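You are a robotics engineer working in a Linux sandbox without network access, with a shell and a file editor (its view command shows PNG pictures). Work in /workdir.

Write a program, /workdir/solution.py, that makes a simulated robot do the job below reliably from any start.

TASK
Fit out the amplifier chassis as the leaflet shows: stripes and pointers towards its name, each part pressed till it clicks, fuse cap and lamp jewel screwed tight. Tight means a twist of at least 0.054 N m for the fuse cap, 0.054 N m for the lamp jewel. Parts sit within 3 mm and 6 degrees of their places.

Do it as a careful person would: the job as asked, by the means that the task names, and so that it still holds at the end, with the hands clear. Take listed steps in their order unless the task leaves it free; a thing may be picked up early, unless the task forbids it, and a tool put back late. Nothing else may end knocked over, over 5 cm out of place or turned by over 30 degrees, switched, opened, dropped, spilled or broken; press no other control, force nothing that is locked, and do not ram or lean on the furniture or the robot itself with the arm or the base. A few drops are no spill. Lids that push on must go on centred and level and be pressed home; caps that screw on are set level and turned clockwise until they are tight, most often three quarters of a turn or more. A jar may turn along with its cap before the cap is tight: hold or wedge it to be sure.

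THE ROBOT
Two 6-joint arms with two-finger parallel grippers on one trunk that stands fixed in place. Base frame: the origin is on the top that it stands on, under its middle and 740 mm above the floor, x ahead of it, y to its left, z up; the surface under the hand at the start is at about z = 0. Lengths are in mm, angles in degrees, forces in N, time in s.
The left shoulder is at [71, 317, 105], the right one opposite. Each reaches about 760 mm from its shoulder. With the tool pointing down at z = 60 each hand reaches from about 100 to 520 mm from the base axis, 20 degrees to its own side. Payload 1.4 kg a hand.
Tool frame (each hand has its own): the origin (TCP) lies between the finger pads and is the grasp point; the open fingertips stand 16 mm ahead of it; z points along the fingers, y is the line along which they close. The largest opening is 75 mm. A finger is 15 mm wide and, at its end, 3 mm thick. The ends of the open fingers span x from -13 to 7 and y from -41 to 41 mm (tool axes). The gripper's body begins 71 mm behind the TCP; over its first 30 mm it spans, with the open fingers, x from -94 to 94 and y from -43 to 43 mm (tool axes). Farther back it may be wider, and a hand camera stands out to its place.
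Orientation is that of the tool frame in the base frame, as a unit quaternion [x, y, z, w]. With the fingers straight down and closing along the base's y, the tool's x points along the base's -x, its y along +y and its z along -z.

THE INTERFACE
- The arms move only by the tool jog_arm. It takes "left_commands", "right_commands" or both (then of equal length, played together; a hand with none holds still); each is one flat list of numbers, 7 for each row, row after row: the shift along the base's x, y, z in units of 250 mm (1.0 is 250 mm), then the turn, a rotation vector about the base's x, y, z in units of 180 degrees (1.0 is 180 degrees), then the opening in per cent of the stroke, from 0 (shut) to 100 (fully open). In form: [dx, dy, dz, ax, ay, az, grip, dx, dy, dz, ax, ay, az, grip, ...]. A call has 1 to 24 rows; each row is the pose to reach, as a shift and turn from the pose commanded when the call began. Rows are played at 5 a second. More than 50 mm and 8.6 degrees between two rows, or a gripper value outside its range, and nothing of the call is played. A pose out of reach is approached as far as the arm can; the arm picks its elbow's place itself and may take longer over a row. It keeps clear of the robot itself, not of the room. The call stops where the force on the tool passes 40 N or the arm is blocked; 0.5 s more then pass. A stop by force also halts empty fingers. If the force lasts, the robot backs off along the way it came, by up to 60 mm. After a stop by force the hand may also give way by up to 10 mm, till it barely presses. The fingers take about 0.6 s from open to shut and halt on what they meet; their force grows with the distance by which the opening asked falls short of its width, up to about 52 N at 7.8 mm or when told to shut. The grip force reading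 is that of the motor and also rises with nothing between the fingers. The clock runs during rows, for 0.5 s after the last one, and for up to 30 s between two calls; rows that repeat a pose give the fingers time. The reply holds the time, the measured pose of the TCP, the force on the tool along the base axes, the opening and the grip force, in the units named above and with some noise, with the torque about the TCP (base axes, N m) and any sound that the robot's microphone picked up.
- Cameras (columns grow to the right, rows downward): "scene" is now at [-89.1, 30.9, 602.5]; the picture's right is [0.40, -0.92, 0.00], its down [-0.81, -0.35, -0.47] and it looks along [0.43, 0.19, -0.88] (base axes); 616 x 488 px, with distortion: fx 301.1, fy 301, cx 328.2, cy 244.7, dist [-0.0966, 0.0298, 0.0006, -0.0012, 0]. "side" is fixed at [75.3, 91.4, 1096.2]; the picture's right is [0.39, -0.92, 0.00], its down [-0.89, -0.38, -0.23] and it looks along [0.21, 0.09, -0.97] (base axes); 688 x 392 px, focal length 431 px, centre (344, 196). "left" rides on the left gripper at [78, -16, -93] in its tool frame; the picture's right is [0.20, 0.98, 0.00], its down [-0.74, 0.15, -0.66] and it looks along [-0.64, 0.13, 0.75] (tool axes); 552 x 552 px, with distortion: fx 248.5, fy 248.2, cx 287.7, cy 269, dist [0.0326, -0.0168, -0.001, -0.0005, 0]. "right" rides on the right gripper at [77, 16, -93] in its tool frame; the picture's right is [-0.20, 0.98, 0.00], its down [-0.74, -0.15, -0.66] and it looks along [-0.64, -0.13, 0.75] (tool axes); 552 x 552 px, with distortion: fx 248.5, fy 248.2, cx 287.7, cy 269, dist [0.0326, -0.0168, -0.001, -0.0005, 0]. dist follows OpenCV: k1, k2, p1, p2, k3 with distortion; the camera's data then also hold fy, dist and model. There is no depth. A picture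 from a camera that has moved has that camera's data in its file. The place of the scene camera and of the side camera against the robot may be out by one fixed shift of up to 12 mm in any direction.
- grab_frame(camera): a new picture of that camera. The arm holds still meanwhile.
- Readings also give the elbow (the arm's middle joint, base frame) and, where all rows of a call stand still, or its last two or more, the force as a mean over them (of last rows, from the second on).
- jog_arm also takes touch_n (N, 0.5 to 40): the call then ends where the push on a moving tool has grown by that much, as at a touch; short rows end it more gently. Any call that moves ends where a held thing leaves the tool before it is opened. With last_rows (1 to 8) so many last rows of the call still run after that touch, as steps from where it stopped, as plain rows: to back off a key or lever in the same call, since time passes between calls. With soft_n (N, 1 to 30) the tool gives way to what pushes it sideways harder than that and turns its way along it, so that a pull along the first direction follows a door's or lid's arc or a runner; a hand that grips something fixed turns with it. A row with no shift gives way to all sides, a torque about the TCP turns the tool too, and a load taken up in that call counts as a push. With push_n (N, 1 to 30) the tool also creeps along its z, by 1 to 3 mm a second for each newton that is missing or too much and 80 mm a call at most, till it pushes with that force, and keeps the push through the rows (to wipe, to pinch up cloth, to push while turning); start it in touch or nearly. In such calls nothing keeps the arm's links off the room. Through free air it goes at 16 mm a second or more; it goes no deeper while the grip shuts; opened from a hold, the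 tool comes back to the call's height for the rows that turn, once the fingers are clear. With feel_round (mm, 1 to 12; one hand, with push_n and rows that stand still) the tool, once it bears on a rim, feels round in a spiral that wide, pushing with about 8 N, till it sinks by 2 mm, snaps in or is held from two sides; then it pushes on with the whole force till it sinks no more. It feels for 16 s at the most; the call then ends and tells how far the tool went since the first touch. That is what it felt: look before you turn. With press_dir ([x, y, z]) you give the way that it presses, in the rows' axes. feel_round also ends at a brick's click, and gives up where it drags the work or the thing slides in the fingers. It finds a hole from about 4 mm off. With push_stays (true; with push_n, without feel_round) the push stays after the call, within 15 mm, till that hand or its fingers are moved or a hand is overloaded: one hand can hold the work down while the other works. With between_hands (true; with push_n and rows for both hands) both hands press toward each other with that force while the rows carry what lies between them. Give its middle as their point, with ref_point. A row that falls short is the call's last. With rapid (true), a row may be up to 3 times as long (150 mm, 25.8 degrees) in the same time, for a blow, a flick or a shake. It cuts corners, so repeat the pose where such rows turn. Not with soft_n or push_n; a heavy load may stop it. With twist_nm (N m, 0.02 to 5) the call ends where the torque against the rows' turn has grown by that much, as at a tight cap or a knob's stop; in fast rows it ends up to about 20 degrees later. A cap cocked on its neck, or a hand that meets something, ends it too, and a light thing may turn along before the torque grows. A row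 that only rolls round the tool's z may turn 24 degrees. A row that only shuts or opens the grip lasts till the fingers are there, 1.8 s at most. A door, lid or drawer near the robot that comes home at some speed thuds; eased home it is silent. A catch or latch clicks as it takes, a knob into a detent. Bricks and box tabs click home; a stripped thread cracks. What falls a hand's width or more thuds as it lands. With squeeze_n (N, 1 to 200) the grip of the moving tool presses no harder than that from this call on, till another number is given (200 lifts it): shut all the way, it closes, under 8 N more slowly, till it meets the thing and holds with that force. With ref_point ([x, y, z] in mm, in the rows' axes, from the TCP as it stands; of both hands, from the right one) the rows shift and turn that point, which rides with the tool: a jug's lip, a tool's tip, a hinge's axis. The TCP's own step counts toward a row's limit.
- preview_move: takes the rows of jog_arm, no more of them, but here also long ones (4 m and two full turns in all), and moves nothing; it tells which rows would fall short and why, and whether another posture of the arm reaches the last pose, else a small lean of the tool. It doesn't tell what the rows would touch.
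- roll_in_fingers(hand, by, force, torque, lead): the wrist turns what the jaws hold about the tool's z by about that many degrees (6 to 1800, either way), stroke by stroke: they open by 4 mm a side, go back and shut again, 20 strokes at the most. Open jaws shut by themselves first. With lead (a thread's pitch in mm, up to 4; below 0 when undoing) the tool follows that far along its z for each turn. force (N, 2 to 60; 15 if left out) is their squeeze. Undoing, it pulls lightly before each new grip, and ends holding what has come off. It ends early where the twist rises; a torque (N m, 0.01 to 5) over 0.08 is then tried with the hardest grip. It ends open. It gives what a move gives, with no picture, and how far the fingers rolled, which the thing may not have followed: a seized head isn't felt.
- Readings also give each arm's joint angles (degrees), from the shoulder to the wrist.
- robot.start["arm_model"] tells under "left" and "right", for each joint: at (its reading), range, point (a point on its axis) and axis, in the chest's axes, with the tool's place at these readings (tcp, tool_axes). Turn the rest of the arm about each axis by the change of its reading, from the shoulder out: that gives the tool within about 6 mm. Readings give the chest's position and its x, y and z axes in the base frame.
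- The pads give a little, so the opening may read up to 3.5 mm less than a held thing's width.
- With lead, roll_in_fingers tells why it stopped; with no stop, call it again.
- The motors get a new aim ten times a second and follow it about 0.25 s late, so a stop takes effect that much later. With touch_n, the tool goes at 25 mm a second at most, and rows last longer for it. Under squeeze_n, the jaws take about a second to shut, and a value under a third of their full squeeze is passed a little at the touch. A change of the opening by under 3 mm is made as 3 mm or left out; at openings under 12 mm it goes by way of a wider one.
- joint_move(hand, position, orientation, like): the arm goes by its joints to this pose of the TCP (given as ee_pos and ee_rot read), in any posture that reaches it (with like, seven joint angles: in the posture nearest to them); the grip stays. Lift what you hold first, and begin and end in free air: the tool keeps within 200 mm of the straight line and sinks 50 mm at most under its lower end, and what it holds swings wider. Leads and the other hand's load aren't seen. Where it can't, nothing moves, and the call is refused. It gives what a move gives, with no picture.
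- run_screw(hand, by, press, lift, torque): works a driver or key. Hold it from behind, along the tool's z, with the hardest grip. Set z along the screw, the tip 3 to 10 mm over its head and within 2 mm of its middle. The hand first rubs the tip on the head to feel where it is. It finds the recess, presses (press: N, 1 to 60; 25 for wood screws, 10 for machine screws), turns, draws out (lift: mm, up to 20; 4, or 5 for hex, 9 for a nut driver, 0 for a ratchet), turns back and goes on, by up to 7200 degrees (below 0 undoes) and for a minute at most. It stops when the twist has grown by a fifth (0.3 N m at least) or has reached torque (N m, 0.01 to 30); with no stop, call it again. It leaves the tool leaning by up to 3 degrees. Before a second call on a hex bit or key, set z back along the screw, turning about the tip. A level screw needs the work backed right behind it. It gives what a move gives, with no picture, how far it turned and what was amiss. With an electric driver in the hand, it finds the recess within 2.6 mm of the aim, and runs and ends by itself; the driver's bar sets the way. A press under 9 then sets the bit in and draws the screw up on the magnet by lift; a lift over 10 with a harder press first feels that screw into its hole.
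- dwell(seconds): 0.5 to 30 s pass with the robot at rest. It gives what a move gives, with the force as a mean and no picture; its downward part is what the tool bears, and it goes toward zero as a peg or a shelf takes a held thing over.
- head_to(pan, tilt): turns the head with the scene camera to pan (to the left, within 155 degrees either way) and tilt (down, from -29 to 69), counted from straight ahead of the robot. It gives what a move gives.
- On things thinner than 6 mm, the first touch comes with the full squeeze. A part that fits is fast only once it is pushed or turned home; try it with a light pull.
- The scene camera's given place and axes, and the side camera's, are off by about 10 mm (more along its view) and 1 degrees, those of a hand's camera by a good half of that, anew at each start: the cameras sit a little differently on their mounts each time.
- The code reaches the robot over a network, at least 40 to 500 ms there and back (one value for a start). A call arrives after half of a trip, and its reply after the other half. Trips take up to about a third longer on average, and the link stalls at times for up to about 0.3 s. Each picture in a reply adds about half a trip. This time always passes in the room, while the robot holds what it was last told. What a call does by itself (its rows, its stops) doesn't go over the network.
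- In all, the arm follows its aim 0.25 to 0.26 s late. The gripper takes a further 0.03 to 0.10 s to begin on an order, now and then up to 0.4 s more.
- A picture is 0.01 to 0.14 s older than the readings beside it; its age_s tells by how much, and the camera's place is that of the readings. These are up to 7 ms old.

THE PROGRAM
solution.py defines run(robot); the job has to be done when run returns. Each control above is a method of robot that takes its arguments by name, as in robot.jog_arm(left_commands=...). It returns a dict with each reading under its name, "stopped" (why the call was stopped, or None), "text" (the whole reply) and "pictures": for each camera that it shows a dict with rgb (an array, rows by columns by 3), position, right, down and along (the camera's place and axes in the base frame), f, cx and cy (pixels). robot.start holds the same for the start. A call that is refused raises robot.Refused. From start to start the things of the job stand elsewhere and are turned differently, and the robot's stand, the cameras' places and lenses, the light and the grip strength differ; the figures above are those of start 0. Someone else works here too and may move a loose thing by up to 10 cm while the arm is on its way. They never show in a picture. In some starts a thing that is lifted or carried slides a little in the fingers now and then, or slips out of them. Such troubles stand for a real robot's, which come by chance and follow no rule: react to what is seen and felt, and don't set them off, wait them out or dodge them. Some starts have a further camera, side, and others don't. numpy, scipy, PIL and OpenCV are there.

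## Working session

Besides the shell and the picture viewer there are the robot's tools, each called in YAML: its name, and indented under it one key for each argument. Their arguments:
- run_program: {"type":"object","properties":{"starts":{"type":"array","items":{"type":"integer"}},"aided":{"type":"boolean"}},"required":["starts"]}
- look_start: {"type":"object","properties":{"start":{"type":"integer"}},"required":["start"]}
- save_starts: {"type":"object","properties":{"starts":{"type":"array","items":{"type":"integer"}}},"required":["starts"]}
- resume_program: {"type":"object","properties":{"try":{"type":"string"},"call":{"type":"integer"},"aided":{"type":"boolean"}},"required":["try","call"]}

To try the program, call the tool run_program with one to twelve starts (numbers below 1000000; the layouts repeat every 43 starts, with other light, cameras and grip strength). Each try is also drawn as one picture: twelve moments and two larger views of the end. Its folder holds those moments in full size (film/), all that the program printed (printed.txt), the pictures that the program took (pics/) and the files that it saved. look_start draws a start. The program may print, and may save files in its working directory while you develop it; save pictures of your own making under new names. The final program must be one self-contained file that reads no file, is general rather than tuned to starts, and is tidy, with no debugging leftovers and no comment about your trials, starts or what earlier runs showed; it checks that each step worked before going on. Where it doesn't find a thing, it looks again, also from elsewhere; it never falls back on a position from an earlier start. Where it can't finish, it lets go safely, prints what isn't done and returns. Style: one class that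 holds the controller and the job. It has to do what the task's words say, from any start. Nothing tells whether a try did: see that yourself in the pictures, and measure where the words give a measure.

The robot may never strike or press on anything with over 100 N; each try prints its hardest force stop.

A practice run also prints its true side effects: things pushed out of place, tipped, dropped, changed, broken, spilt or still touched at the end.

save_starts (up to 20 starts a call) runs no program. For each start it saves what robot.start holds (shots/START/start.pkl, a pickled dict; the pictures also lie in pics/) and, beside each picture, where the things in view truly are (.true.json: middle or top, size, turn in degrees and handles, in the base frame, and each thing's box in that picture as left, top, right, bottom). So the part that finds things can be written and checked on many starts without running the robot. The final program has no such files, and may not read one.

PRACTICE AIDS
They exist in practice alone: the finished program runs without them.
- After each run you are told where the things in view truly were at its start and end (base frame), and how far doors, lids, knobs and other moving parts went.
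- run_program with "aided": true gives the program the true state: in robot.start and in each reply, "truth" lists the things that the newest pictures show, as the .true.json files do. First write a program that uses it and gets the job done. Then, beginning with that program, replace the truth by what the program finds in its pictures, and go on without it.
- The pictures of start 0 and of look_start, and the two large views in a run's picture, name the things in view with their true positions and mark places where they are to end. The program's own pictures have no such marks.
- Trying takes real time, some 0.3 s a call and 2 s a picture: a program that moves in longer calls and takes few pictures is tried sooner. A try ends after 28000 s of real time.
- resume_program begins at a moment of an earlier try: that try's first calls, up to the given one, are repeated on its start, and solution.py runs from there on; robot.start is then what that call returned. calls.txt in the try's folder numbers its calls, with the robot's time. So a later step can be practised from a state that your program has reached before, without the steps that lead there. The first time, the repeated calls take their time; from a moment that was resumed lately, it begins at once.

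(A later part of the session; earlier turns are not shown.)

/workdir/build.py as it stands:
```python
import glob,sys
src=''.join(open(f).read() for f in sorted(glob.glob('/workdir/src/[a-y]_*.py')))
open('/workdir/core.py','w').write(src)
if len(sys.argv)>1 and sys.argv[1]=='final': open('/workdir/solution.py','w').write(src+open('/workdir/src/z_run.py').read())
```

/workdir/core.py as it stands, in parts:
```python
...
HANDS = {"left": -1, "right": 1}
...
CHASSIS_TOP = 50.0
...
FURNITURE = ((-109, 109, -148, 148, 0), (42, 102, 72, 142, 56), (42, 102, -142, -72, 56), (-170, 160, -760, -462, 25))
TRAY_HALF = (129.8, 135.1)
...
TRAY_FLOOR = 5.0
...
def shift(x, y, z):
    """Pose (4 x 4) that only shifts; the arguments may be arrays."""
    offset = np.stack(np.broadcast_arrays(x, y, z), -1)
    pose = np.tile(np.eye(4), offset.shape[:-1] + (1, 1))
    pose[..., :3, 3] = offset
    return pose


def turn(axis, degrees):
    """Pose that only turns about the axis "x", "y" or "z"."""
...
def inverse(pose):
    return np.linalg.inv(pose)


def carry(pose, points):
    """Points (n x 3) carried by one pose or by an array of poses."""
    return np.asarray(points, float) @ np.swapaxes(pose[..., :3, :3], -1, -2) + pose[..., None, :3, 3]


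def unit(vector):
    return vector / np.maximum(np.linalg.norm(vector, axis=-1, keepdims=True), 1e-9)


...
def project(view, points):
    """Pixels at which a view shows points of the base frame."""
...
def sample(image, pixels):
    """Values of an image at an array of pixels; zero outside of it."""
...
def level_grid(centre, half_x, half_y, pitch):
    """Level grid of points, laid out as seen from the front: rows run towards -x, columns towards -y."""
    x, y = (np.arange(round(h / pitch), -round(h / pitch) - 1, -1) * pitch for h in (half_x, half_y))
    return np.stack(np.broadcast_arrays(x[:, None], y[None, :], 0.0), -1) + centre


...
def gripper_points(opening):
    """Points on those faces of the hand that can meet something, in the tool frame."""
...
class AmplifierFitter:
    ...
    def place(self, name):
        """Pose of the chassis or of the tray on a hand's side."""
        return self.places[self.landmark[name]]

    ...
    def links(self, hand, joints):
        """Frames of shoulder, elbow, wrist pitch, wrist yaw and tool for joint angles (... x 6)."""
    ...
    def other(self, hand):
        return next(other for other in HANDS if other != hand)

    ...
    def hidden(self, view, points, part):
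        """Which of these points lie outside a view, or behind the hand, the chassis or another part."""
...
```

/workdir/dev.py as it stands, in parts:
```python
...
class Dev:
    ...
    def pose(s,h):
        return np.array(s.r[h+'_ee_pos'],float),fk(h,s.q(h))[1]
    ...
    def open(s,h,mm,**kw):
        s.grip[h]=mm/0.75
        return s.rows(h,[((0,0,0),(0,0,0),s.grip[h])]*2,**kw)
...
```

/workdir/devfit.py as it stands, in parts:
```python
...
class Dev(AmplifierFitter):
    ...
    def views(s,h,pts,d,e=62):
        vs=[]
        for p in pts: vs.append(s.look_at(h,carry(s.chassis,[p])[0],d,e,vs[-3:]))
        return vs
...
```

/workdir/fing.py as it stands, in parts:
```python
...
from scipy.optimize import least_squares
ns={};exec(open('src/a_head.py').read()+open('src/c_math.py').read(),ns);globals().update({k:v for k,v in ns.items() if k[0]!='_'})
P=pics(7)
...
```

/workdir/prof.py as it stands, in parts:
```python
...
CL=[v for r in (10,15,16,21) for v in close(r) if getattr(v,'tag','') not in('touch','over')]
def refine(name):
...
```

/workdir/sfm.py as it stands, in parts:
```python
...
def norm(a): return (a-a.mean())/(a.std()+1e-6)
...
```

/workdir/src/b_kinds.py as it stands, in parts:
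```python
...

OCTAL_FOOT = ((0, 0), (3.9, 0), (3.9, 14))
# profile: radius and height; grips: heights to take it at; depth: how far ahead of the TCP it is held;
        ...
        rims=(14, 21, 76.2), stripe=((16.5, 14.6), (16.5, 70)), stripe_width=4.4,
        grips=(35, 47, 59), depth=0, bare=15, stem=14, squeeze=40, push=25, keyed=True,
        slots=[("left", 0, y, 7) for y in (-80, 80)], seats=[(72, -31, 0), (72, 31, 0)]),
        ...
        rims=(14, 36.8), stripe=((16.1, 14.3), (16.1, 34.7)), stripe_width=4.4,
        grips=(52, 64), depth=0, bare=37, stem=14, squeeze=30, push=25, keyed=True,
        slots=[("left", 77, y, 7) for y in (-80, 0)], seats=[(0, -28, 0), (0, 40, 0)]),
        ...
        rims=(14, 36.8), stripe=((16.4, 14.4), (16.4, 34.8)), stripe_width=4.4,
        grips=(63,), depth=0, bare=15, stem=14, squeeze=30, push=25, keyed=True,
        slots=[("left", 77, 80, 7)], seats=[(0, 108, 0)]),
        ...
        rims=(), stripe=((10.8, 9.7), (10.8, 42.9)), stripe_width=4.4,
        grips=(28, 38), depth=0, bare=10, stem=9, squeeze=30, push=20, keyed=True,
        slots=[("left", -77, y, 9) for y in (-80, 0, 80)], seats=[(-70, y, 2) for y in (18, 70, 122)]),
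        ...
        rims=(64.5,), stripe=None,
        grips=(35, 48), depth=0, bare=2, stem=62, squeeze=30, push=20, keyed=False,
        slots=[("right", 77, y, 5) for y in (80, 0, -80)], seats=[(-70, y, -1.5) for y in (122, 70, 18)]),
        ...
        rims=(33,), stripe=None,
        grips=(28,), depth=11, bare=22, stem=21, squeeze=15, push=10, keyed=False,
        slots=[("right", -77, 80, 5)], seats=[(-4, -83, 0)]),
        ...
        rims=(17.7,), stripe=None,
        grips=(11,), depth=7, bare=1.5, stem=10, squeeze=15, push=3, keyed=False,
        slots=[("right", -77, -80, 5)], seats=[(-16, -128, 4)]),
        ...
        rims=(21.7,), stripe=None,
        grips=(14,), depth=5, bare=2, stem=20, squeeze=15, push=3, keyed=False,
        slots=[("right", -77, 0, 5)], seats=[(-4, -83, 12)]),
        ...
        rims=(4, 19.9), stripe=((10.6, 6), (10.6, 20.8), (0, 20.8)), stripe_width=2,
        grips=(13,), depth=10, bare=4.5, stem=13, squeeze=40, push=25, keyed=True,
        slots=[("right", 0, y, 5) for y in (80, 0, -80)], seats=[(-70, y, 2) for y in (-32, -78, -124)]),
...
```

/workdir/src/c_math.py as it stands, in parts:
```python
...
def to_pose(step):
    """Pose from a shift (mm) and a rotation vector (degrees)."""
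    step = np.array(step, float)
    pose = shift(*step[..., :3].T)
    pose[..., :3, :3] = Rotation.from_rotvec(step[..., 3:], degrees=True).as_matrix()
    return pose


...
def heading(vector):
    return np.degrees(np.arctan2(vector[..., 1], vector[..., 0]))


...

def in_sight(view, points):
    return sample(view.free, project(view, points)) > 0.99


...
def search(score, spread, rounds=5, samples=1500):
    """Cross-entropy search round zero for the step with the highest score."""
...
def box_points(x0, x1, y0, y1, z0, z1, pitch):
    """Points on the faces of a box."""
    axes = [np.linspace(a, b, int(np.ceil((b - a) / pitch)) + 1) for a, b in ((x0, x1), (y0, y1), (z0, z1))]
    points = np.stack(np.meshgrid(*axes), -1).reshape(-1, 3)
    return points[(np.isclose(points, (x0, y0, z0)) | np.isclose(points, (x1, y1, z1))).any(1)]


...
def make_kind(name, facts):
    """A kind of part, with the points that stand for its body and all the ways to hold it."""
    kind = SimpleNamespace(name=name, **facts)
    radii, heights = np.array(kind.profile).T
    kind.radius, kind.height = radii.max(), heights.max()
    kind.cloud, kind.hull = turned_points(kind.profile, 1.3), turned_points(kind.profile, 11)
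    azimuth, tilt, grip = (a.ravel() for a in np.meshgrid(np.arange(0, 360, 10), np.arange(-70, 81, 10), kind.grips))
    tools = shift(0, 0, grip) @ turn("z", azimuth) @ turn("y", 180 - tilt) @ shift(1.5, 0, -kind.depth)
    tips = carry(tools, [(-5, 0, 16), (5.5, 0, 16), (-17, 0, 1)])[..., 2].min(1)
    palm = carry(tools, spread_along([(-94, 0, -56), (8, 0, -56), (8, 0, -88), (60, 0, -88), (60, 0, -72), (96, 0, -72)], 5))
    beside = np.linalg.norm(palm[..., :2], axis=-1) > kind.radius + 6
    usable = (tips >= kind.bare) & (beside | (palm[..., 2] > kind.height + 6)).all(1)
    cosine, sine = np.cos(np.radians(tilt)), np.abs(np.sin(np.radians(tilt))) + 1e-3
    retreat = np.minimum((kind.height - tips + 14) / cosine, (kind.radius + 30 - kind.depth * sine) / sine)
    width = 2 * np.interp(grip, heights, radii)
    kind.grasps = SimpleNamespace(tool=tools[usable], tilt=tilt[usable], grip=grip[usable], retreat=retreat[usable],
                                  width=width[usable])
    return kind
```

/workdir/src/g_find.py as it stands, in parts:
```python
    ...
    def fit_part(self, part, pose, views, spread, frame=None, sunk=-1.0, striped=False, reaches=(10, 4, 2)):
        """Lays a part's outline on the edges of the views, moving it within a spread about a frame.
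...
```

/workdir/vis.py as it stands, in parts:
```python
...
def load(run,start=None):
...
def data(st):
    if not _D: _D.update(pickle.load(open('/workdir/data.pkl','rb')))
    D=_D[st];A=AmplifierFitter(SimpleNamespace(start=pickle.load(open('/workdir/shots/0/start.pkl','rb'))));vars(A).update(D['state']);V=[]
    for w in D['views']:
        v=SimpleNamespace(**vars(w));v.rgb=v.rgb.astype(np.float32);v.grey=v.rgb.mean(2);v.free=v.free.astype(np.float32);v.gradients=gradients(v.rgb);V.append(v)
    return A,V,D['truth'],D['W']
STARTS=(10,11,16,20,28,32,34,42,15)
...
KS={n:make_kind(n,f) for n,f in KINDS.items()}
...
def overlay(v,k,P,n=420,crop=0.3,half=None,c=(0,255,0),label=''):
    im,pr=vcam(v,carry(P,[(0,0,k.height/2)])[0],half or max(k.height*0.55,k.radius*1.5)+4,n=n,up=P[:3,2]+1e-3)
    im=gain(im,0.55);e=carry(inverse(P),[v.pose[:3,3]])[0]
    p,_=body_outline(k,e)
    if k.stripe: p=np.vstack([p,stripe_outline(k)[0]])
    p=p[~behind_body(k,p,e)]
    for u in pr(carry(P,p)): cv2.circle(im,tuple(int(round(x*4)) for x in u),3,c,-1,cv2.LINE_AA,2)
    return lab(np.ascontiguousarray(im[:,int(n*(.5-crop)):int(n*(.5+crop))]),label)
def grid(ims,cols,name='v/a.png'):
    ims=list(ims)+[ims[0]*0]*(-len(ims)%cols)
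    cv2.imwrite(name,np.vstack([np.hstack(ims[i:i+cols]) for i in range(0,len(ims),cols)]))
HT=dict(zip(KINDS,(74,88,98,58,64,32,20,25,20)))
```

```bash
cd /workdir && cat > t27.py <<'E'
from vis import *
from collections import defaultdict
R=defaultdict(list)
for st in STARTS:
    A,V,T,W=data(st)
    ps=[(SimpleNamespace(kind=KS[t['name']]),W@shift(*t['centre'])@shift(0,0,-HT[t['name']]/2)@turn('z',t['yaw']+90)) for t in T if t['name'] in KS and t['tilt']<3]
    for v in V:
        if not hasattr(v,'tray_colour'): continue
        v.parts=ps;im=cv2.GaussianBlur(v.rgb,(0,0),1.2)/v.tray_colour*100
        for p,P in ps:
            k=p.kind;e=carry(inverse(P),[v.pose[:3,3]])[0]
            if np.linalg.norm(e)>380: continue
            rr,zz=np.array(k.profile).T
            rz=[(np.interp(z,zz,rr),z) for z in np.arange(17 if k.stem==14 else 14 if k.stem==9 else 2,k.height-2,8 if k.height>40 else 5)]+[(0,k.height),(8,k.height)]
            for r,z in rz:
                for a in (-25,25):
                    X=carry(P,[carry(turn('z',a),[unit(e*[1,1,0])*r+[0,0,z]])[0]])
                    if not A.hidden(v,X,p)[0]: R[k.name,round(r),round(z)].append(sample(im,project(v,X))[0])
        for nm,X in (('wood',carry(A.place(v.hand),level_grid((-160,0,0),5,100,10).reshape(-1,3))),('chassis',carry(A.chassis,level_grid((-45,-60,0),3,50,5).reshape(-1,3))),('tray',carry(A.place(v.hand),level_grid((-40,0,5),5,100,10).reshape(-1,3)))):
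            X=X[~A.hidden(v,X,None)]
            if len(X): R[nm,0,0]+=list(sample(im,project(v,X)))
last=''
for k,c in R.items():
    c=np.array(c)+3;f=np.c_[np.log(c[:,1]/100),np.log(c[:,0]/c[:,1]),np.log(c[:,2]/c[:,1])]
    s=(np.percentile(f,84,0)-np.percentile(f,16,0))/2
    print(k[0] if k[0]!=last else '   ',k[1:],np.median(c-3,0).round().astype(int),s.round(2));last=k[0]
E
python3 t27.py | sort -s -k1,1 --stable >/dev/null; python3 t27.py
```

```text
glass fuse (3, 2) [74 70 62] [0.48 0.01 0.02]
    (3, 7) [141 136 124] [0.24 0.01 0.02]
    (3, 12) [124 118 107] [0.13 0.01 0.01]
    (3, 17) [49 45 39] [0.4  0.03 0.04]
    (3, 22) [84 80 70] [0.24 0.01 0.03]
    (3, 27) [86 84 81] [0.12 0.01 0.03]
    (0, 33) [75 70 62] [0.21 0.05 0.09]
    (8, 33) [123 121 115] [0.14 0.02 0.04]
valve shield (13, 2) [65 64 64] [0.19 0.01 0.02]
    (13, 10) [62 62 62] [0.17 0.01 0.01]
    (13, 18) [69 69 69] [0.16 0.01 0.02]
control knob (14, 2) [83 80 73] [0.17 0.02 0.03]
    (10, 7) [108 100  83] [0.14 0.01 0.02]
    (10, 12) [89 82 66] [0.2  0.01 0.01]
    (10, 17) [93 85 70] [0.2  0.01 0.01]
    (0, 20) [146 139 123] [0.24 0.01 0.02]
    (8, 20) [156 148 128] [0.15 0.01 0.01]
chassis (0, 0) [82 88 88] [0.13 0.03 0.01]
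tray (0, 0) [105 105 105] [0.1  0.01 0.01]
valve shield (13, 26) [73 72 71] [0.13 0.02 0.02]
    (13, 34) [75 74 72] [0.12 0.02 0.03]
    (13, 42) [79 75 72] [0.1  0.03 0.03]
    (13, 50) [79 74 70] [0.11 0.03 0.03]
    (13, 58) [85 79 73] [0.1  0.02 0.02]
    (0, 64) [11 10 10] [0.73 0.05 0.04]
    (8, 64) [116 109 104] [0.23 0.03 0.03]
fuse cap (11, 2) [44 45 45] [0.25 0.01 0.01]
    (11, 7) [12 12 13] [0.38 0.04 0.03]
    (11, 12) [11 12 12] [0.29 0.03 0.03]
    (11, 17) [12 13 14] [0.34 0.03 0.03]
    (11, 22) [20 19 19] [0.46 0.02 0.02]
    (0, 24) [53 53 53] [0.45 0.02 0.01]
    (8, 24) [30 28 28] [0.28 0.03 0.02]
lamp jewel (11, 2) [56 51 51] [0.21 0.04 0.02]
    (11, 7) [52 37 39] [0.25 0.1  0.02]
    (11, 12) [52 17 18] [0.18 0.14 0.03]
    (11, 17) [69 13 13] [0.2  0.08 0.02]
    (0, 20) [145  25  23] [0.57 0.44 0.04]
    (8, 20) [116  18  19] [0.25 0.16 0.03]
wood (0, 0) [160 134  99] [0.1  0.01 0.02]
filter capacitor (16, 17) [30 30 30] [0.58 0.05 0.08]
    (16, 25) [18 25 38] [0.33 0.16 0.18]
    (16, 33) [18 27 44] [0.28 0.13 0.12]
    (16, 41) [20 30 47] [0.37 0.18 0.22]
    (16, 49) [21 31 48] [0.3  0.14 0.14]
    (16, 57) [22 32 49] [0.36 0.15 0.15]
    (16, 65) [21 32 50] [0.27 0.17 0.11]
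    (16, 73) [26 40 67] [0.29 0.11 0.07]
    (0, 76) [138 137 136] [0.33 0.02 0.02]
    (8, 76) [138 135 133] [0.35 0.02 0.02]
power valve (16, 17) [34 32 25] [0.52 0.04 0.1 ]
    (16, 25) [19 18 16] [0.63 0.05 0.14]
    (16, 33) [24 21 19] [0.51 0.04 0.11]
    (15, 41) [31 29 27] [0.31 0.03 0.04]
    (15, 49) [58 57 52] [0.41 0.03 0.05]
    (15, 57) [31 27 25] [0.47 0.05 0.06]
    (15, 65) [29 26 24] [0.36 0.06 0.08]
    (15, 73) [34 30 27] [0.26 0.08 0.09]
    (14, 81) [54 49 41] [0.21 0.06 0.09]
    (8, 89) [90 91 87] [0.55 0.06 0.08]
    (0, 92) [108  95  78] [0.28 0.07 0.11]
    (8, 92) [73 65 56] [0.31 0.05 0.08]
preamp valve (4, 54) [132 136 133] [0.59 0.04 0.04]
    (0, 59) [70 64 52] [0.42 0.09 0.14]
    (8, 59) [55 52 44] [0.5  0.07 0.11]
    (11, 14) [56 53 46] [0.23 0.02 0.03]
    (11, 22) [55 53 47] [0.19 0.02 0.03]
    (11, 30) [56 54 49] [0.35 0.02 0.03]
    (11, 38) [48 47 43] [0.41 0.02 0.04]
    (11, 46) [49 48 45] [0.22 0.03 0.04]
```

```bash
cd /workdir && python3 - <<'E'
s=open('src/b_kinds.py').read()
rep={'grips=(35, 47, 59)':'paints=((16, 14, 18, "dark"), (16, 28, 70, "blue")),',
'grips=(52, 64)':'paints=((15, 16, 34, "dark"), (8, 44, 76, "dark")),',
'grips=(63,)':'paints=((16, 16, 34, "red"), (8, 46, 70, "dark")),',
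'grips=(28, 38)':'paints=((8, 14, 48, "smoky"),),',
'grips=(35, 48)':'paints=((12, 6, 56, "smoky"), (0, 64.5, 64.5, "dark")),',
'grips=(28,)':'paints=((2, 18, 32, "smoky"),),',
'grips=(11,)':'paints=((8, 12, 19, "red"),),',
'grips=(14,)':'paints=((10, 5, 22, "dark"),),',
'grips=(13,)':'paints=((9, 6, 19, "cream"),),'}
for k,v in rep.items(): s=s.replace('        '+k,'        '+v+'\n        '+k)
open('src/b_kinds.py','w').write(s)
s=open('src/c_math.py').read()
s=s.replace('''def in_sight(''','''def tints(rgb):
    """How well each pixel shows each of the TINTS; its colour is given in units of the trays' grey."""
    red, green, blue = cv2.split(np.log(cv2.GaussianBlur(rgb, (0, 0), 1.0) + 0.03))
    ramp = lambda value, none, full: np.clip((value - none) / (full - none), 0, 1)
    reddish, bluish = ramp(red - green, 0.35, 0.6), ramp(blue - red, 0.25, 0.5)
    plain = (1 - reddish) * (1 - bluish)
    cream = ramp(green - blue, 0.04, 0.1) * ramp(red - green, 0.16, 0.11) * ramp(green, -0.6, -0.35)
    return np.array([ramp(green, -0.4, -0.85) * plain, ramp(green, -0.08, -0.35) * plain, bluish, reddish, cream])


def in_sight(''')
s=s.replace('''    azimuth, tilt, grip = (a.ravel()''','''    dabs = []
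    for radius, low, high, tint in kind.paints:
        for z in np.linspace(low, high, 2 + int((high - low) / 14)):
            beside, share = np.interp(z, heights, radii) + 7, 1 / (2 + int((high - low) / 14)) / len(kind.paints)
            for side in (-1, 1):
                dabs.append((0.85 * radius, side * 0.5 * radius, z, TINTS.index(tint), share / 2))
                dabs.append((0, side * beside, min(z, kind.height - 4), TINTS.index(tint), -share / 4))
    kind.dabs = np.array(dabs, np.float32)
    azimuth, tilt, grip = (a.ravel()''')
open('src/c_math.py','w').write(s)
s=open('src/b_kinds.py').read()
s=s.replace('OCTAL_FOOT = ','TINTS = ("dark", "smoky", "blue", "red", "cream")\nOCTAL_FOOT = ',1)
open('src/b_kinds.py','w').write(s)
E
cat >> src/g_find.py <<'E'

    # ------------------------------------------------------------ finding a part

    def ground(self, points):
        """Height of the table, of a tray's floor or of the chassis' top under these points."""
        heights = np.zeros(points.shape[:-1])
        for name, half, top in (("left", TRAY_HALF, TRAY_FLOOR), ("right", TRAY_HALF, TRAY_FLOOR),
                                ("chassis", FURNITURE[0][1:4:2], CHASSIS_TOP)):
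            heights[(np.abs(carry(inverse(self.place(name)), points)[..., :2]) < half).all(-1)] = top
        return heights

    def paint_view(self, view, part):
        """Prepares a view for the search for a part: its tints, and the pixels that nothing known accounts for."""
        if not hasattr(view, "tints"):
            view.tints = tints(view.rgb / view.grey_level)
        view.parts = [(other, other.pose) for other in self.parts if other.pose is not None]
        view.open = view.free.copy()
        shapes = [carry(pose, other.kind.hull) for other, pose in view.parts if other is not part]
        shapes += [carry(self.chassis, box_points(*box, 0, top, 30)) for *box, top in FURNITURE[1:3]]
        for shape in shapes:
            if ((shape - view.pose[:3, 3]) @ view.pose[:3, 2]).min() > 10:
                cv2.fillConvexPoly(view.open, cv2.convexHull(np.round(project(view, shape)).astype(np.int32)), 0)

    def paint_scores(self, kind, poses, views):
        """How well the views show a kind's colours on it, and not beside it, at each of these poses (up to 1)."""
        feet, axes = poses[:, None, :3, 3].astype(np.float32), poses[:, None, :3, 2].astype(np.float32)
        front, aside, height, tint, share = kind.dabs.T
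        total, seen = 0.0, 0.0
        for view in views:
            across = unit(np.cross(axes, view.pose[:3, 3].astype(np.float32) - feet))
            points = feet + front[:, None] * np.cross(across, axes) + aside[:, None] * across + height[:, None] * axes
            column, row = np.moveaxis(np.rint(project(view, points)).astype(np.int32), -1, 0)
            row, column = row.clip(0, len(view.open) - 1), column.clip(0, view.open.shape[1] - 1)
            total += view.tints[tint.astype(int), row, column] * view.open[row, column]
            seen += view.open[row, column]
        return total / (seen + 0.3) @ share

    def candidates(self, part, views, centre, reach):
        """The few poses round a place, upright or lying, at which the views show a part's colours best."""
        kind = part.kind
        spots = level_grid([*centre[:2], 0], reach, reach, 4).reshape(-1, 3)
        poses = [shift(*spots[:, :2].T, self.ground(spots))]
        spots = level_grid([*centre[:2], 0], reach, reach, 4 + kind.radius / 3).reshape(-1, 3)
        lying = turn("z", np.arange(0, 360, 15)) @ turn("y", 90) @ shift(0, 0, -kind.height / 2)
        poses.append((shift(*spots[:, :2].T, self.ground(spots) + kind.radius)[:, None] @ lying).reshape(-1, 4, 4))
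        for group, spread in zip(poses, ((4, 4, 1, 1, 1, 0), (5, 5, 5, 10, 10, 0))):
            scores = np.concatenate([self.paint_scores(kind, chunk, views) for chunk in np.array_split(group, 8)])
            middles = carry(group, [(0, 0, kind.height / 2)])[:, 0]
            for _ in range(3):
                best = scores.argmax()
                if scores[best] < 0.25:
                    break
                middle, down = group[best] @ shift(0, 0, kind.height / 2), shift(0, 0, -kind.height / 2)
                step = search(lambda steps: self.paint_scores(kind, middle @ to_pose(steps) @ down, views)
                              - 0.004 * ((steps / np.add(spread, 1e-9)) ** 2).sum(1), np.array(spread), 4, 600)
                yield middle @ to_pose(step) @ down
                alike = group[:, :3, 2] @ group[best, :3, 2] > 0
                scores[alike & (np.linalg.norm(middles - middles[best], axis=1) < kind.height / 2 + 5)] = -1
E
python3 build.py
cat > t28.py <<'E'
from vis import *
import time,sys
ims=[]
for st in STARTS:
    A,V,T,W=data(st);A.kinds=KS
    for h in HANDS:
        g=np.median([v.tray_colour for v in V if v.hand==h and hasattr(v,'tray_colour')],0)
        for v in V:
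            if v.hand==h: v.grey_level=getattr(v,'tray_colour',g)
    A.parts=[SimpleNamespace(kind=k,pose=None,slot=A.place(tr)@shift(x,y,z),tr=tr) for k in KS.values() for tr,x,y,z in k.slots]
    for v in V: A.paint_view(v,None)
    row=[]
    for p in A.parts:
        k=p.kind;vs=[v for v in V if np.linalg.norm(v.pose[:3,3]-p.slot[:3,3])<400]
        ts=[t for t in T if t['name']==k.name];d=[np.linalg.norm(carry(W,[t['centre']])[0]-p.slot[:3,3]-[0,0,HT[k.name]/2]) for t in ts]
        there=min(d+[99])<4
        sc=A.paint_scores(k,p.slot[None],vs)[0]
        Q,su=A.fit_part(p,p.slot,vs,(1.5,1.5,.3,.5,.5,0),sunk=k.stem if p.tr=='left' else 14 if k.radius<4 else -1,reaches=(4,2))
        row.append(f"{k.name[:3]}{'' if there else '*'} {sc:.2f}/{su:.2f}")
        if sc>.4 and su>.3 and (there or not ts): p.pose=Q
    print(st,' '.join(row))
    for p in A.parts:
        if p.pose is None and p.tr=='left':
            t0=time.time();k=p.kind;vs=[v for v in V if v.hand=='left'][-4:]
            for v in vs: A.paint_view(v,p)
            res=[]
            for C in A.candidates(p,vs,p.slot[:3,3],250):
                up=C[2,2]>.9;Q,su=A.fit_part(p,C,vs,(3,3,1,1,1,0) if up else (3,3,4,5,5,0),C@shift(0,0,k.height/2))
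                c=carry(Q,[(0,0,HT[k.name]/2)])[0];d=min([np.linalg.norm(carry(W,[t['centre']])[0]-c) for t in T if t['name']==k.name]+[999])
                res.append((A.paint_scores(k,Q[None],vs)[0],su,d,Q))
            res.sort(key=lambda r:-r[0]-2*r[1])
            print('   ',k.name,round(time.time()-t0,1),*[f"{a:.2f}/{b:.2f} d{d:.1f} t{np.degrees(np.arccos(Q[2,2])):.0f} h{heading(Q[:3,2]):.0f};" for a,b,d,Q in res[:4]])
            if res:
                p.pose=res[0][3];v=min(vs,key=lambda v:np.linalg.norm(v.pose[:3,3]-p.pose[:3,3])+1000*A.hidden(v,carry(p.pose,k.hull),p).mean())
                ims.append(overlay(v,k,p.pose,330,0.32,label=st))
grid(ims,8)
E
time python3 t28.py
```

```text
10 fil 0.62/0.40 fil 0.65/0.43 pow 0.77/0.37 pow* -0.01/0.13 rec* 0.11/0.11 pre 0.78/0.39 pre 0.77/0.45 pre 0.72/0.29 val 0.72/0.49 val 0.73/0.56 val 0.71/0.48 gla 0.54/0.55 lam 0.82/0.66 fus 0.87/0.60 con 0.84/0.63 con 0.93/0.61 con 0.91/0.61
    power valve 1.9 0.73/0.17 d134.7 t88 h178; 0.66/0.20 d144.0 t90 h5; 0.44/0.22 d112.5 t104 h-25; 0.44/0.15 d73.4 t3 h74;
    rectifier valve 1.7 0.67/0.22 d3.9 t88 h-16; 0.59/0.18 d51.1 t85 h168; 0.38/0.21 d282.5 t78 h-180; 0.31/0.09 d297.9 t1 h-122;
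    preamp valve 1.2 0.72/0.35 d7.6 t1 h-143; 0.68/0.34 d140.4 t94 h-0; 0.76/0.30 d149.0 t83 h179; 0.70/0.30 d27.8 t85 h-42;
11 fil 0.76/0.43 fil* -0.07/0.10 pow 0.69/0.37 pow 0.48/0.41 rec* 0.00/0.13 pre 0.85/0.39 pre 0.84/0.42 pre 0.85/0.41 val 0.74/0.51 val 0.74/0.48 val 0.69/0.48 gla 0.32/0.59 lam 0.77/0.69 fus 0.87/0.53 con 0.93/0.57 con 0.92/0.60 con 0.77/0.61
    filter capacitor 2.0 0.57/0.32 d3.0 t91 h-0; 0.22/0.43 d4.9 t1 h-126; 0.43/0.05 d123.0 t88 h81; 0.35/0.08 d134.2 t87 h64;
    rectifier valve 1.7 0.73/0.22 d2.2 t84 h-66; 0.61/0.17 d50.3 t92 h116; 0.39/0.19 d174.7 t99 h-27; 0.38/0.12 d154.7 t2 h130;
16 fil 0.76/0.51 fil 0.66/0.46 pow 0.83/0.44 pow* -0.01/0.15 rec* -0.03/0.13 pre 0.89/0.52 pre 0.87/0.45 pre 0.88/0.39 val 0.78/0.44 val 0.77/0.43 val 0.73/0.60 gla 0.33/0.61 lam 0.77/0.59 fus 0.86/0.58 con 0.88/0.63 con 0.91/0.56 con 0.80/0.59
    power valve 1.8 0.77/0.23 d154.7 t70 h14; 0.60/0.22 d3.7 t91 h4; 0.75/0.09 d136.0 t114 h-97; 0.42/0.24 d80.2 t3 h77;
    rectifier valve 1.7 0.64/0.34 d1.7 t84 h-16; 0.51/0.10 d53.5 t83 h150; 0.29/0.14 d250.3 t1 h-28; 0.32/0.08 d325.6 t92 h-90;
20 fil 0.88/0.51 fil* -0.03/0.09 pow 0.80/0.37 pow* -0.03/0.16 rec* 0.23/0.14 pre 0.81/0.49 pre 0.91/0.38 pre 0.74/0.36 val 0.71/0.43 val 0.74/0.42 val 0.67/0.49 gla 0.46/0.50 lam 0.87/0.59 fus 0.91/0.55 con 0.95/0.59 con 0.93/0.60 con 0.86/0.60
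    filter capacitor 2.0 0.77/0.45 d2.2 t1 h125; 0.38/0.11 d110.3 t89 h-154; 0.40/0.09 d116.0 t1 h18; 0.33/0.11 d85.1 t74 h138;
    power valve 1.9 0.65/0.31 d1.2 t90 h-161; 0.70/0.23 d153.8 t85 h10; 0.71/0.21 d3.4 t95 h24; 0.39/0.16 d189.3 t2 h142;
    rectifier valve 1.6 0.67/0.16 d7.3 t89 h-70; 0.41/0.20 d326.5 t96 h5; 0.39/0.18 d290.1 t87 h-25; 0.28/0.11 d35.1 t1 h-157;
28 fil 0.65/0.37 fil 0.46/0.38 pow 0.77/0.41 pow* 0.03/0.10 rec* 0.02/0.11 pre 0.75/0.42 pre 0.87/0.32 pre 0.77/0.38 val 0.67/0.48 val 0.73/0.54 val 0.73/0.49 gla 0.48/0.47 lam 0.87/0.63 fus 0.92/0.57 con 0.92/0.60 con 0.93/0.63 con 0.89/0.56
    power valve 1.9 0.81/0.22 d95.1 t81 h168; 0.68/0.27 d3.5 t90 h174; 0.73/0.24 d103.1 t93 h1; 0.55/0.08 d32.7 t1 h106;
    rectifier valve 1.8 0.59/0.30 d3.8 t89 h-154; 0.46/0.16 d123.5 t85 h3; 0.40/0.14 d139.5 t91 h-178; 0.32/0.12 d357.5 t1 h63;
32 fil 0.84/0.64 fil* 0.00/0.09 pow 0.72/0.45 pow 0.68/0.47 rec* 0.04/0.15 pre 0.77/0.64 pre 0.88/0.51 pre 0.85/0.52 val 0.66/0.58 val 0.78/0.52 val 0.72/0.49 gla 0.32/0.43 lam* 0.87/0.61 fus 0.93/0.61 con 0.90/0.59 con 0.93/0.56 con 0.79/0.58
    filter capacitor 1.9 0.63/0.62 d1.4 t89 h-176; 0.22/0.48 d6.5 t1 h114; 0.33/0.23 d170.6 t101 h3; 0.48/0.13 d28.0 t2 h-25;
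    rectifier valve 1.7 0.74/0.38 d3.5 t91 h-166; 0.37/0.18 d232.8 t96 h-160; 0.39/0.12 d31.5 t89 h10; 0.28/0.11 d213.0 t1 h24;
34 fil 0.65/0.38 fil* -0.03/0.11 pow 0.81/0.51 pow 0.66/0.46 rec* 0.07/0.13 pre 0.82/0.43 pre 0.85/0.54 pre 0.83/0.43 val 0.75/0.52 val 0.77/0.46 val 0.74/0.50 gla 0.26/0.60 lam 0.77/0.62 fus 0.87/0.61 con 0.92/0.58 con 0.91/0.62 con 0.83/0.61
    filter capacitor 1.9 0.74/0.37 d3.6 t89 h-176; 0.44/0.28 d22.2 t91 h3; 0.25/0.29 d75.4 t3 h-77; 0.37/0.15 d26.4 t2 h92;
    rectifier valve 1.6 0.67/0.30 d4.5 t93 h-80; 0.30/0.17 d21.9 t94 h102; 0.33/0.14 d307.8 t88 h-147; 0.37/0.07 d297.8 t0 h44;
42 fil 0.73/0.55 fil* 0.00/0.09 pow 0.80/0.48 pow* -0.01/0.14 rec* 0.00/0.14 pre 0.92/0.51 pre 0.84/0.53 pre 0.90/0.46 val 0.70/0.42 val 0.66/0.42 val 0.73/0.49 gla 0.41/0.46 lam 0.87/0.40 fus 0.90/0.42 con 0.93/0.45 con 0.76/0.52 con 0.85/0.50
    filter capacitor 2.1 0.74/0.40 d2.5 t103 h60; 0.43/0.15 d35.2 t99 h166; 0.38/0.11 d109.1 t97 h135; 0.32/0.10 d27.7 t1 h-15;
    power valve 1.9 0.74/0.33 d1.7 t92 h-19; 0.63/0.23 d3.3 t81 h163; 0.71/0.15 d158.9 t116 h114; 0.53/0.12 d35.1 t0 h26;
    rectifier valve 1.7 0.69/0.36 d2.6 t100 h118; 0.48/0.21 d48.4 t83 h-61; 0.42/0.15 d32.0 t3 h147; 0.35/0.15 d34.8 t86 h-74;
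15 fil 0.63/0.44 fil 0.71/0.44 pow 0.72/0.43 pow 0.65/0.42 rec* 0.00/0.12 pre 0.90/0.39 pre 0.87/0.40 pre 0.90/0.40 val 0.66/0.45 val 0.72/0.40 val 0.67/0.45 gla 0.52/0.53 lam 0.87/0.47 fus 0.87/0.54 con 0.80/0.55 con 0.91/0.56 con 0.92/0.49
    rectifier valve 1.5 0.47/0.37 d2.4 t85 h37; 0.32/0.33 d446.5 t93 h-29; 0.32/0.16 d421.9 t92 h-123; 0.24/0.09 d34.7 t1 h13;
real	0m50.847s
user	1m23.846s
sys	0m0.663s
```

View /workdir/v/a.png

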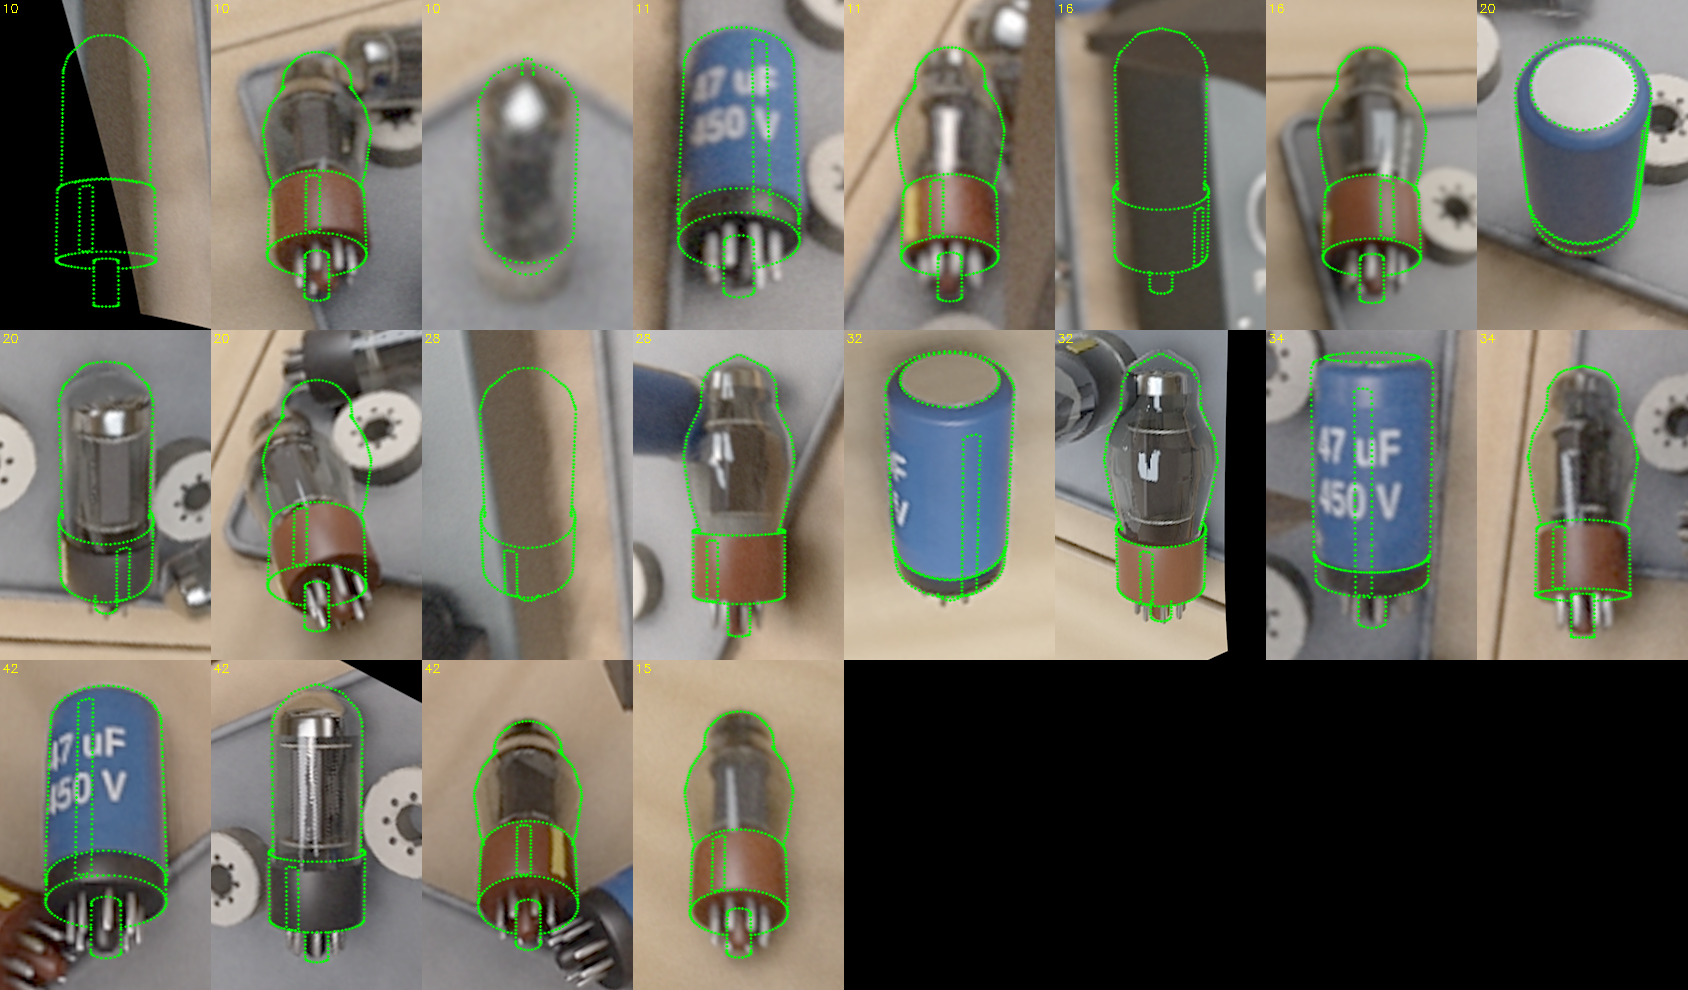

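```bash
cd /workdir && cat > prof2.py <<'E'
import prof
from prof import *
F={'octal socket':(((0,0),(16.5,0),(16.5,14),(0,14)),'chassis',[(72,31,0),(72,-31,0),(0,108,0),(0,40,0),(0,-28,0)]),
'octal holder':(((0,0),(16.5,0),(16.5,15),(0,15)),'left',[(0,80,5),(0,-80,5),(77,80,5),(77,0,5),(77,-80,5)]),
'noval socket':(((0,0),(14.5,0),(14.5,1),(11,1),(11,11),(0,11)),'chassis',[(-70,y,0) for y in(18,70,122)]),
'noval holder':(((0,0),(11.5,0),(11.5,12),(0,12)),'left',[(-77,y,5) for y in(-80,0,80)]),
'little holder':(((0,0),(9,0),(9,14),(0,14)),'right',[(-77,80,5)]),
'post':(((0,0),(6.5,0),(6.5,20.5),(0,20.5)),'chassis',[(-4,-83,0)]),
'pilot':(((0,0),(6.5,0),(6.5,13.5),(0,13.5)),'chassis',[(-16,-128,0)])}
def instances(name):
    k=KS[name];out=[];_,lm,pl=F[name]
    def add(A,v,truth,W,L):
        ps=[(SimpleNamespace(kind=KS[t['name']]),W@shift(*t['centre'])@shift(0,0,-HT[t['name']]/2)) for t in truth if t['name'] in HT and t['tilt']<3]
        for q in pl:
            P=L@shift(*q)
            if np.linalg.norm(P[:3,3]-v.pose[:3,3])<250 and v.fixes and in_sight(v,P[None,:3,3])[0]: out.append((A,v,SimpleNamespace(kind=k),P,ps,False))
    for st in STARTS:
        A,V,T,W=data(st)
        for v in V: add(A,v,T,W,A.place(lm))
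    for v in CL: add(SimpleNamespace(c=v.chassis),v,v.truth,v.W,v.chassis if lm=='chassis' else v.trays[lm])
    return out
prof.instances=instances;ims=[]
for name,(p,_,_) in F.items():
    KS[name]=SimpleNamespace(name=name,profile=p,rims=(p[-1][1],),stripe=None,radius=p[1][0],height=p[-1][1])
    I,poses=refine(name);o=np.argsort([np.linalg.norm(i[3][:3,3]-i[1].pose[:3,3]) for i in I])
    for j in o[[2,len(o)//2]]: ims.append(overlay(I[j][1],KS[name],poses[j],240,0.5,24))
grid(ims,7)
E
python3 prof2.py; grep -h "reach\|heard" runs/012_start0/printed.txt runs/015_start0/printed.txt runs/016_start0/printed.txt| sed 's/.*off=\[[^]]*\]//' | sort | uniq -c | cut -c1-330
```

```text
octal socket 90 support [0.67 0.74 0.82] off [-0.05  0.   -0.05  0.   -0.01 -0.  ] [0.2  0.19 0.14 0.03 0.02 0.  ]
   ((0.0, -0.0), (17.4, -0.0), (17.4, 13.2), (0.0, 13.2))  0
octal holder 20 support [0.61 0.71 0.79] off [ 0.18  0.3   0.14 -0.   -0.01 -0.  ] [0.38 0.66 0.1  0.01 0.01 0.  ]
   ((-0.0, 0.0), (17.5, 0.0), (17.5, 13.1), (-0.0, 13.1))  0
noval socket 80 support [0.59 0.73 0.8 ] off [ 0.01  0.06 -0.03  0.01 -0.    0.  ] [0.25 0.36 0.13 0.02 0.02 0.  ]
   ((-0.0, 0.0), (14.5, 0.0), (14.5, 0.3), (10.6, 0.3), (10.6, 10.7), (-0.0, 10.7))  0
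noval holder 14 support [0.26 0.45 0.58] off [0.45 0.01 0.1  0.01 0.02 0.  ] [0.47 0.36 0.1  0.02 0.02 0.  ]
   ((0.0, 0.0), (11.1, 0.0), (11.1, 11.2), (0.0, 11.2))  0
little holder 16 support [0.77 0.81 0.85] off [-0.2   0.03  0.13 -0.   -0.    0.  ] [0.43 0.68 0.16 0.01 0.01 0.  ]
   ((0.0, 0.0), (9.0, 0.0), (9.0, 12.3), (0.0, 12.3))  0
post 30 support [0.36 0.63 0.71] off [ 0.14  0.04  0.15 -0.   -0.01 -0.  ] [0.54 0.45 0.11 0.01 0.02 0.  ]
   ((0.0, 0.0), (6.8, 0.0), (6.8, 19.8), (0.0, 19.8))  0
pilot 25 support [0.34 0.41 0.48] off [-0.54 -0.12 -0.06  0.   -0.01  0.  ] [1.02 0.7  0.32 0.01 0.02 0.  ]
   ((-0.0, -0.0), (6.5, -0.0), (6.5, 12.7), (-0.0, 12.7))  0
      6  None heard: snap
      1  None left hand out of reach, approached as far as the arm can: row 3 (row 3: the arm would meet the robot's body; short by 4.0 mm and 1.0 degrees) | heard: snap
```

View /workdir/v/a.png

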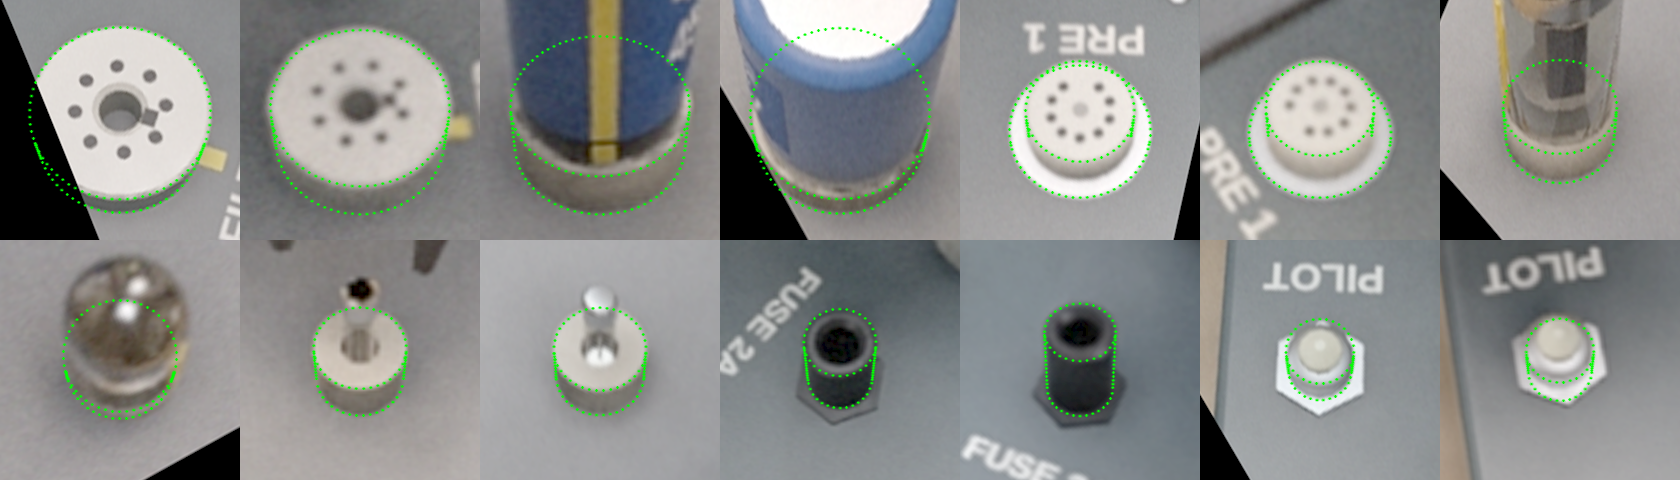

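```bash
cd /workdir && cp -r src src_v1 && cat > t29.py <<'E'
from vis import *
A,V=load(12);D=pickle.load(open('runs/012_start0/views.pkl','rb'));P=D['plays']
for i,p in enumerate(P):
    if 'reach' in p['text']:
        for j in (i-1,i):
            T=A.links('left',P[j]['aim'])[-1];X=carry(T,gripper_points(26));d=np.linalg.norm(X[:,:2]-A.base['left'][:2],axis=1)
            print(P[j]['aim'],d.min(),X[d.argmin()],A.base['left'])
        print(p['text'][-600:])
for r in (15,16,12,10):
    D=pickle.load(open(f'runs/{r:03d}_start0/views.pkl','rb'))
    for p in D.get('plays',[]):
        if p['st']: print(r,p['st'])
E
python3 t29.py; grep -h -o "[^|]*left the tool[^|]*" runs/*/printed.txt | cut -c1-400 | tail -2
```

```text
(no output)
```

```bash
cd /workdir && grep -l "out of reach" runs/*/printed.txt; sed -i "s/load(12)/load(15)/; s/runs\/012_start0/runs\/015_start0/" t29.py; python3 t29.py; grep -h -i "left the\|slip\|leaves" runs/*/printed.txt runs/*/calls.txt | cut -c1-500 | tail -3
```

```text
runs/005_start0/printed.txt
runs/010_start0/printed.txt
runs/015_start0/printed.txt
[ 22.4  -17.37 136.37  56.1   90.21   3.2 ] 55.74067714201594 [112.84 282.24 151.06] [ 60.  300.  105.2]
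[ 22.4  -16.47 137.68  57.98  90.36   3.14] 47.35851601247104 [105.15 285.71 152.49] [ 60.  300.  105.2]
 can: row 3 (row 3: the arm would meet the robot's body; short by 4.0 mm and 1.0 degrees)
right_ee_pos: [150.8, -548.3, 231.5]
right_ee_rot: [0.554, 0.791, -0.149, 0.211]
right_contact_force: [0.2, 1.3, 0.3]
right_moment: [0.0, -0.01, 0.01]
right_opening: 74.9
right_gripper_force: 0.0
right_joint angles: [-69.9, -14.9, 0.0, 94.9, 70.1, 90.1, 0.1]
right_elbow: [43.9, -255.0, 360.1]
left joints allow a turn about the tool's z of: [0.0, -120.0]
chest position: [-0.0, -0.0, 105.2]
chest axes: [[1.0, 0.0, 0.0002], [0.0, 1.0, 0.0001], [-0.0002, -0.0001, 1.0]]
head pan, tilt: [23.5, 61.8]
heard: snap
```

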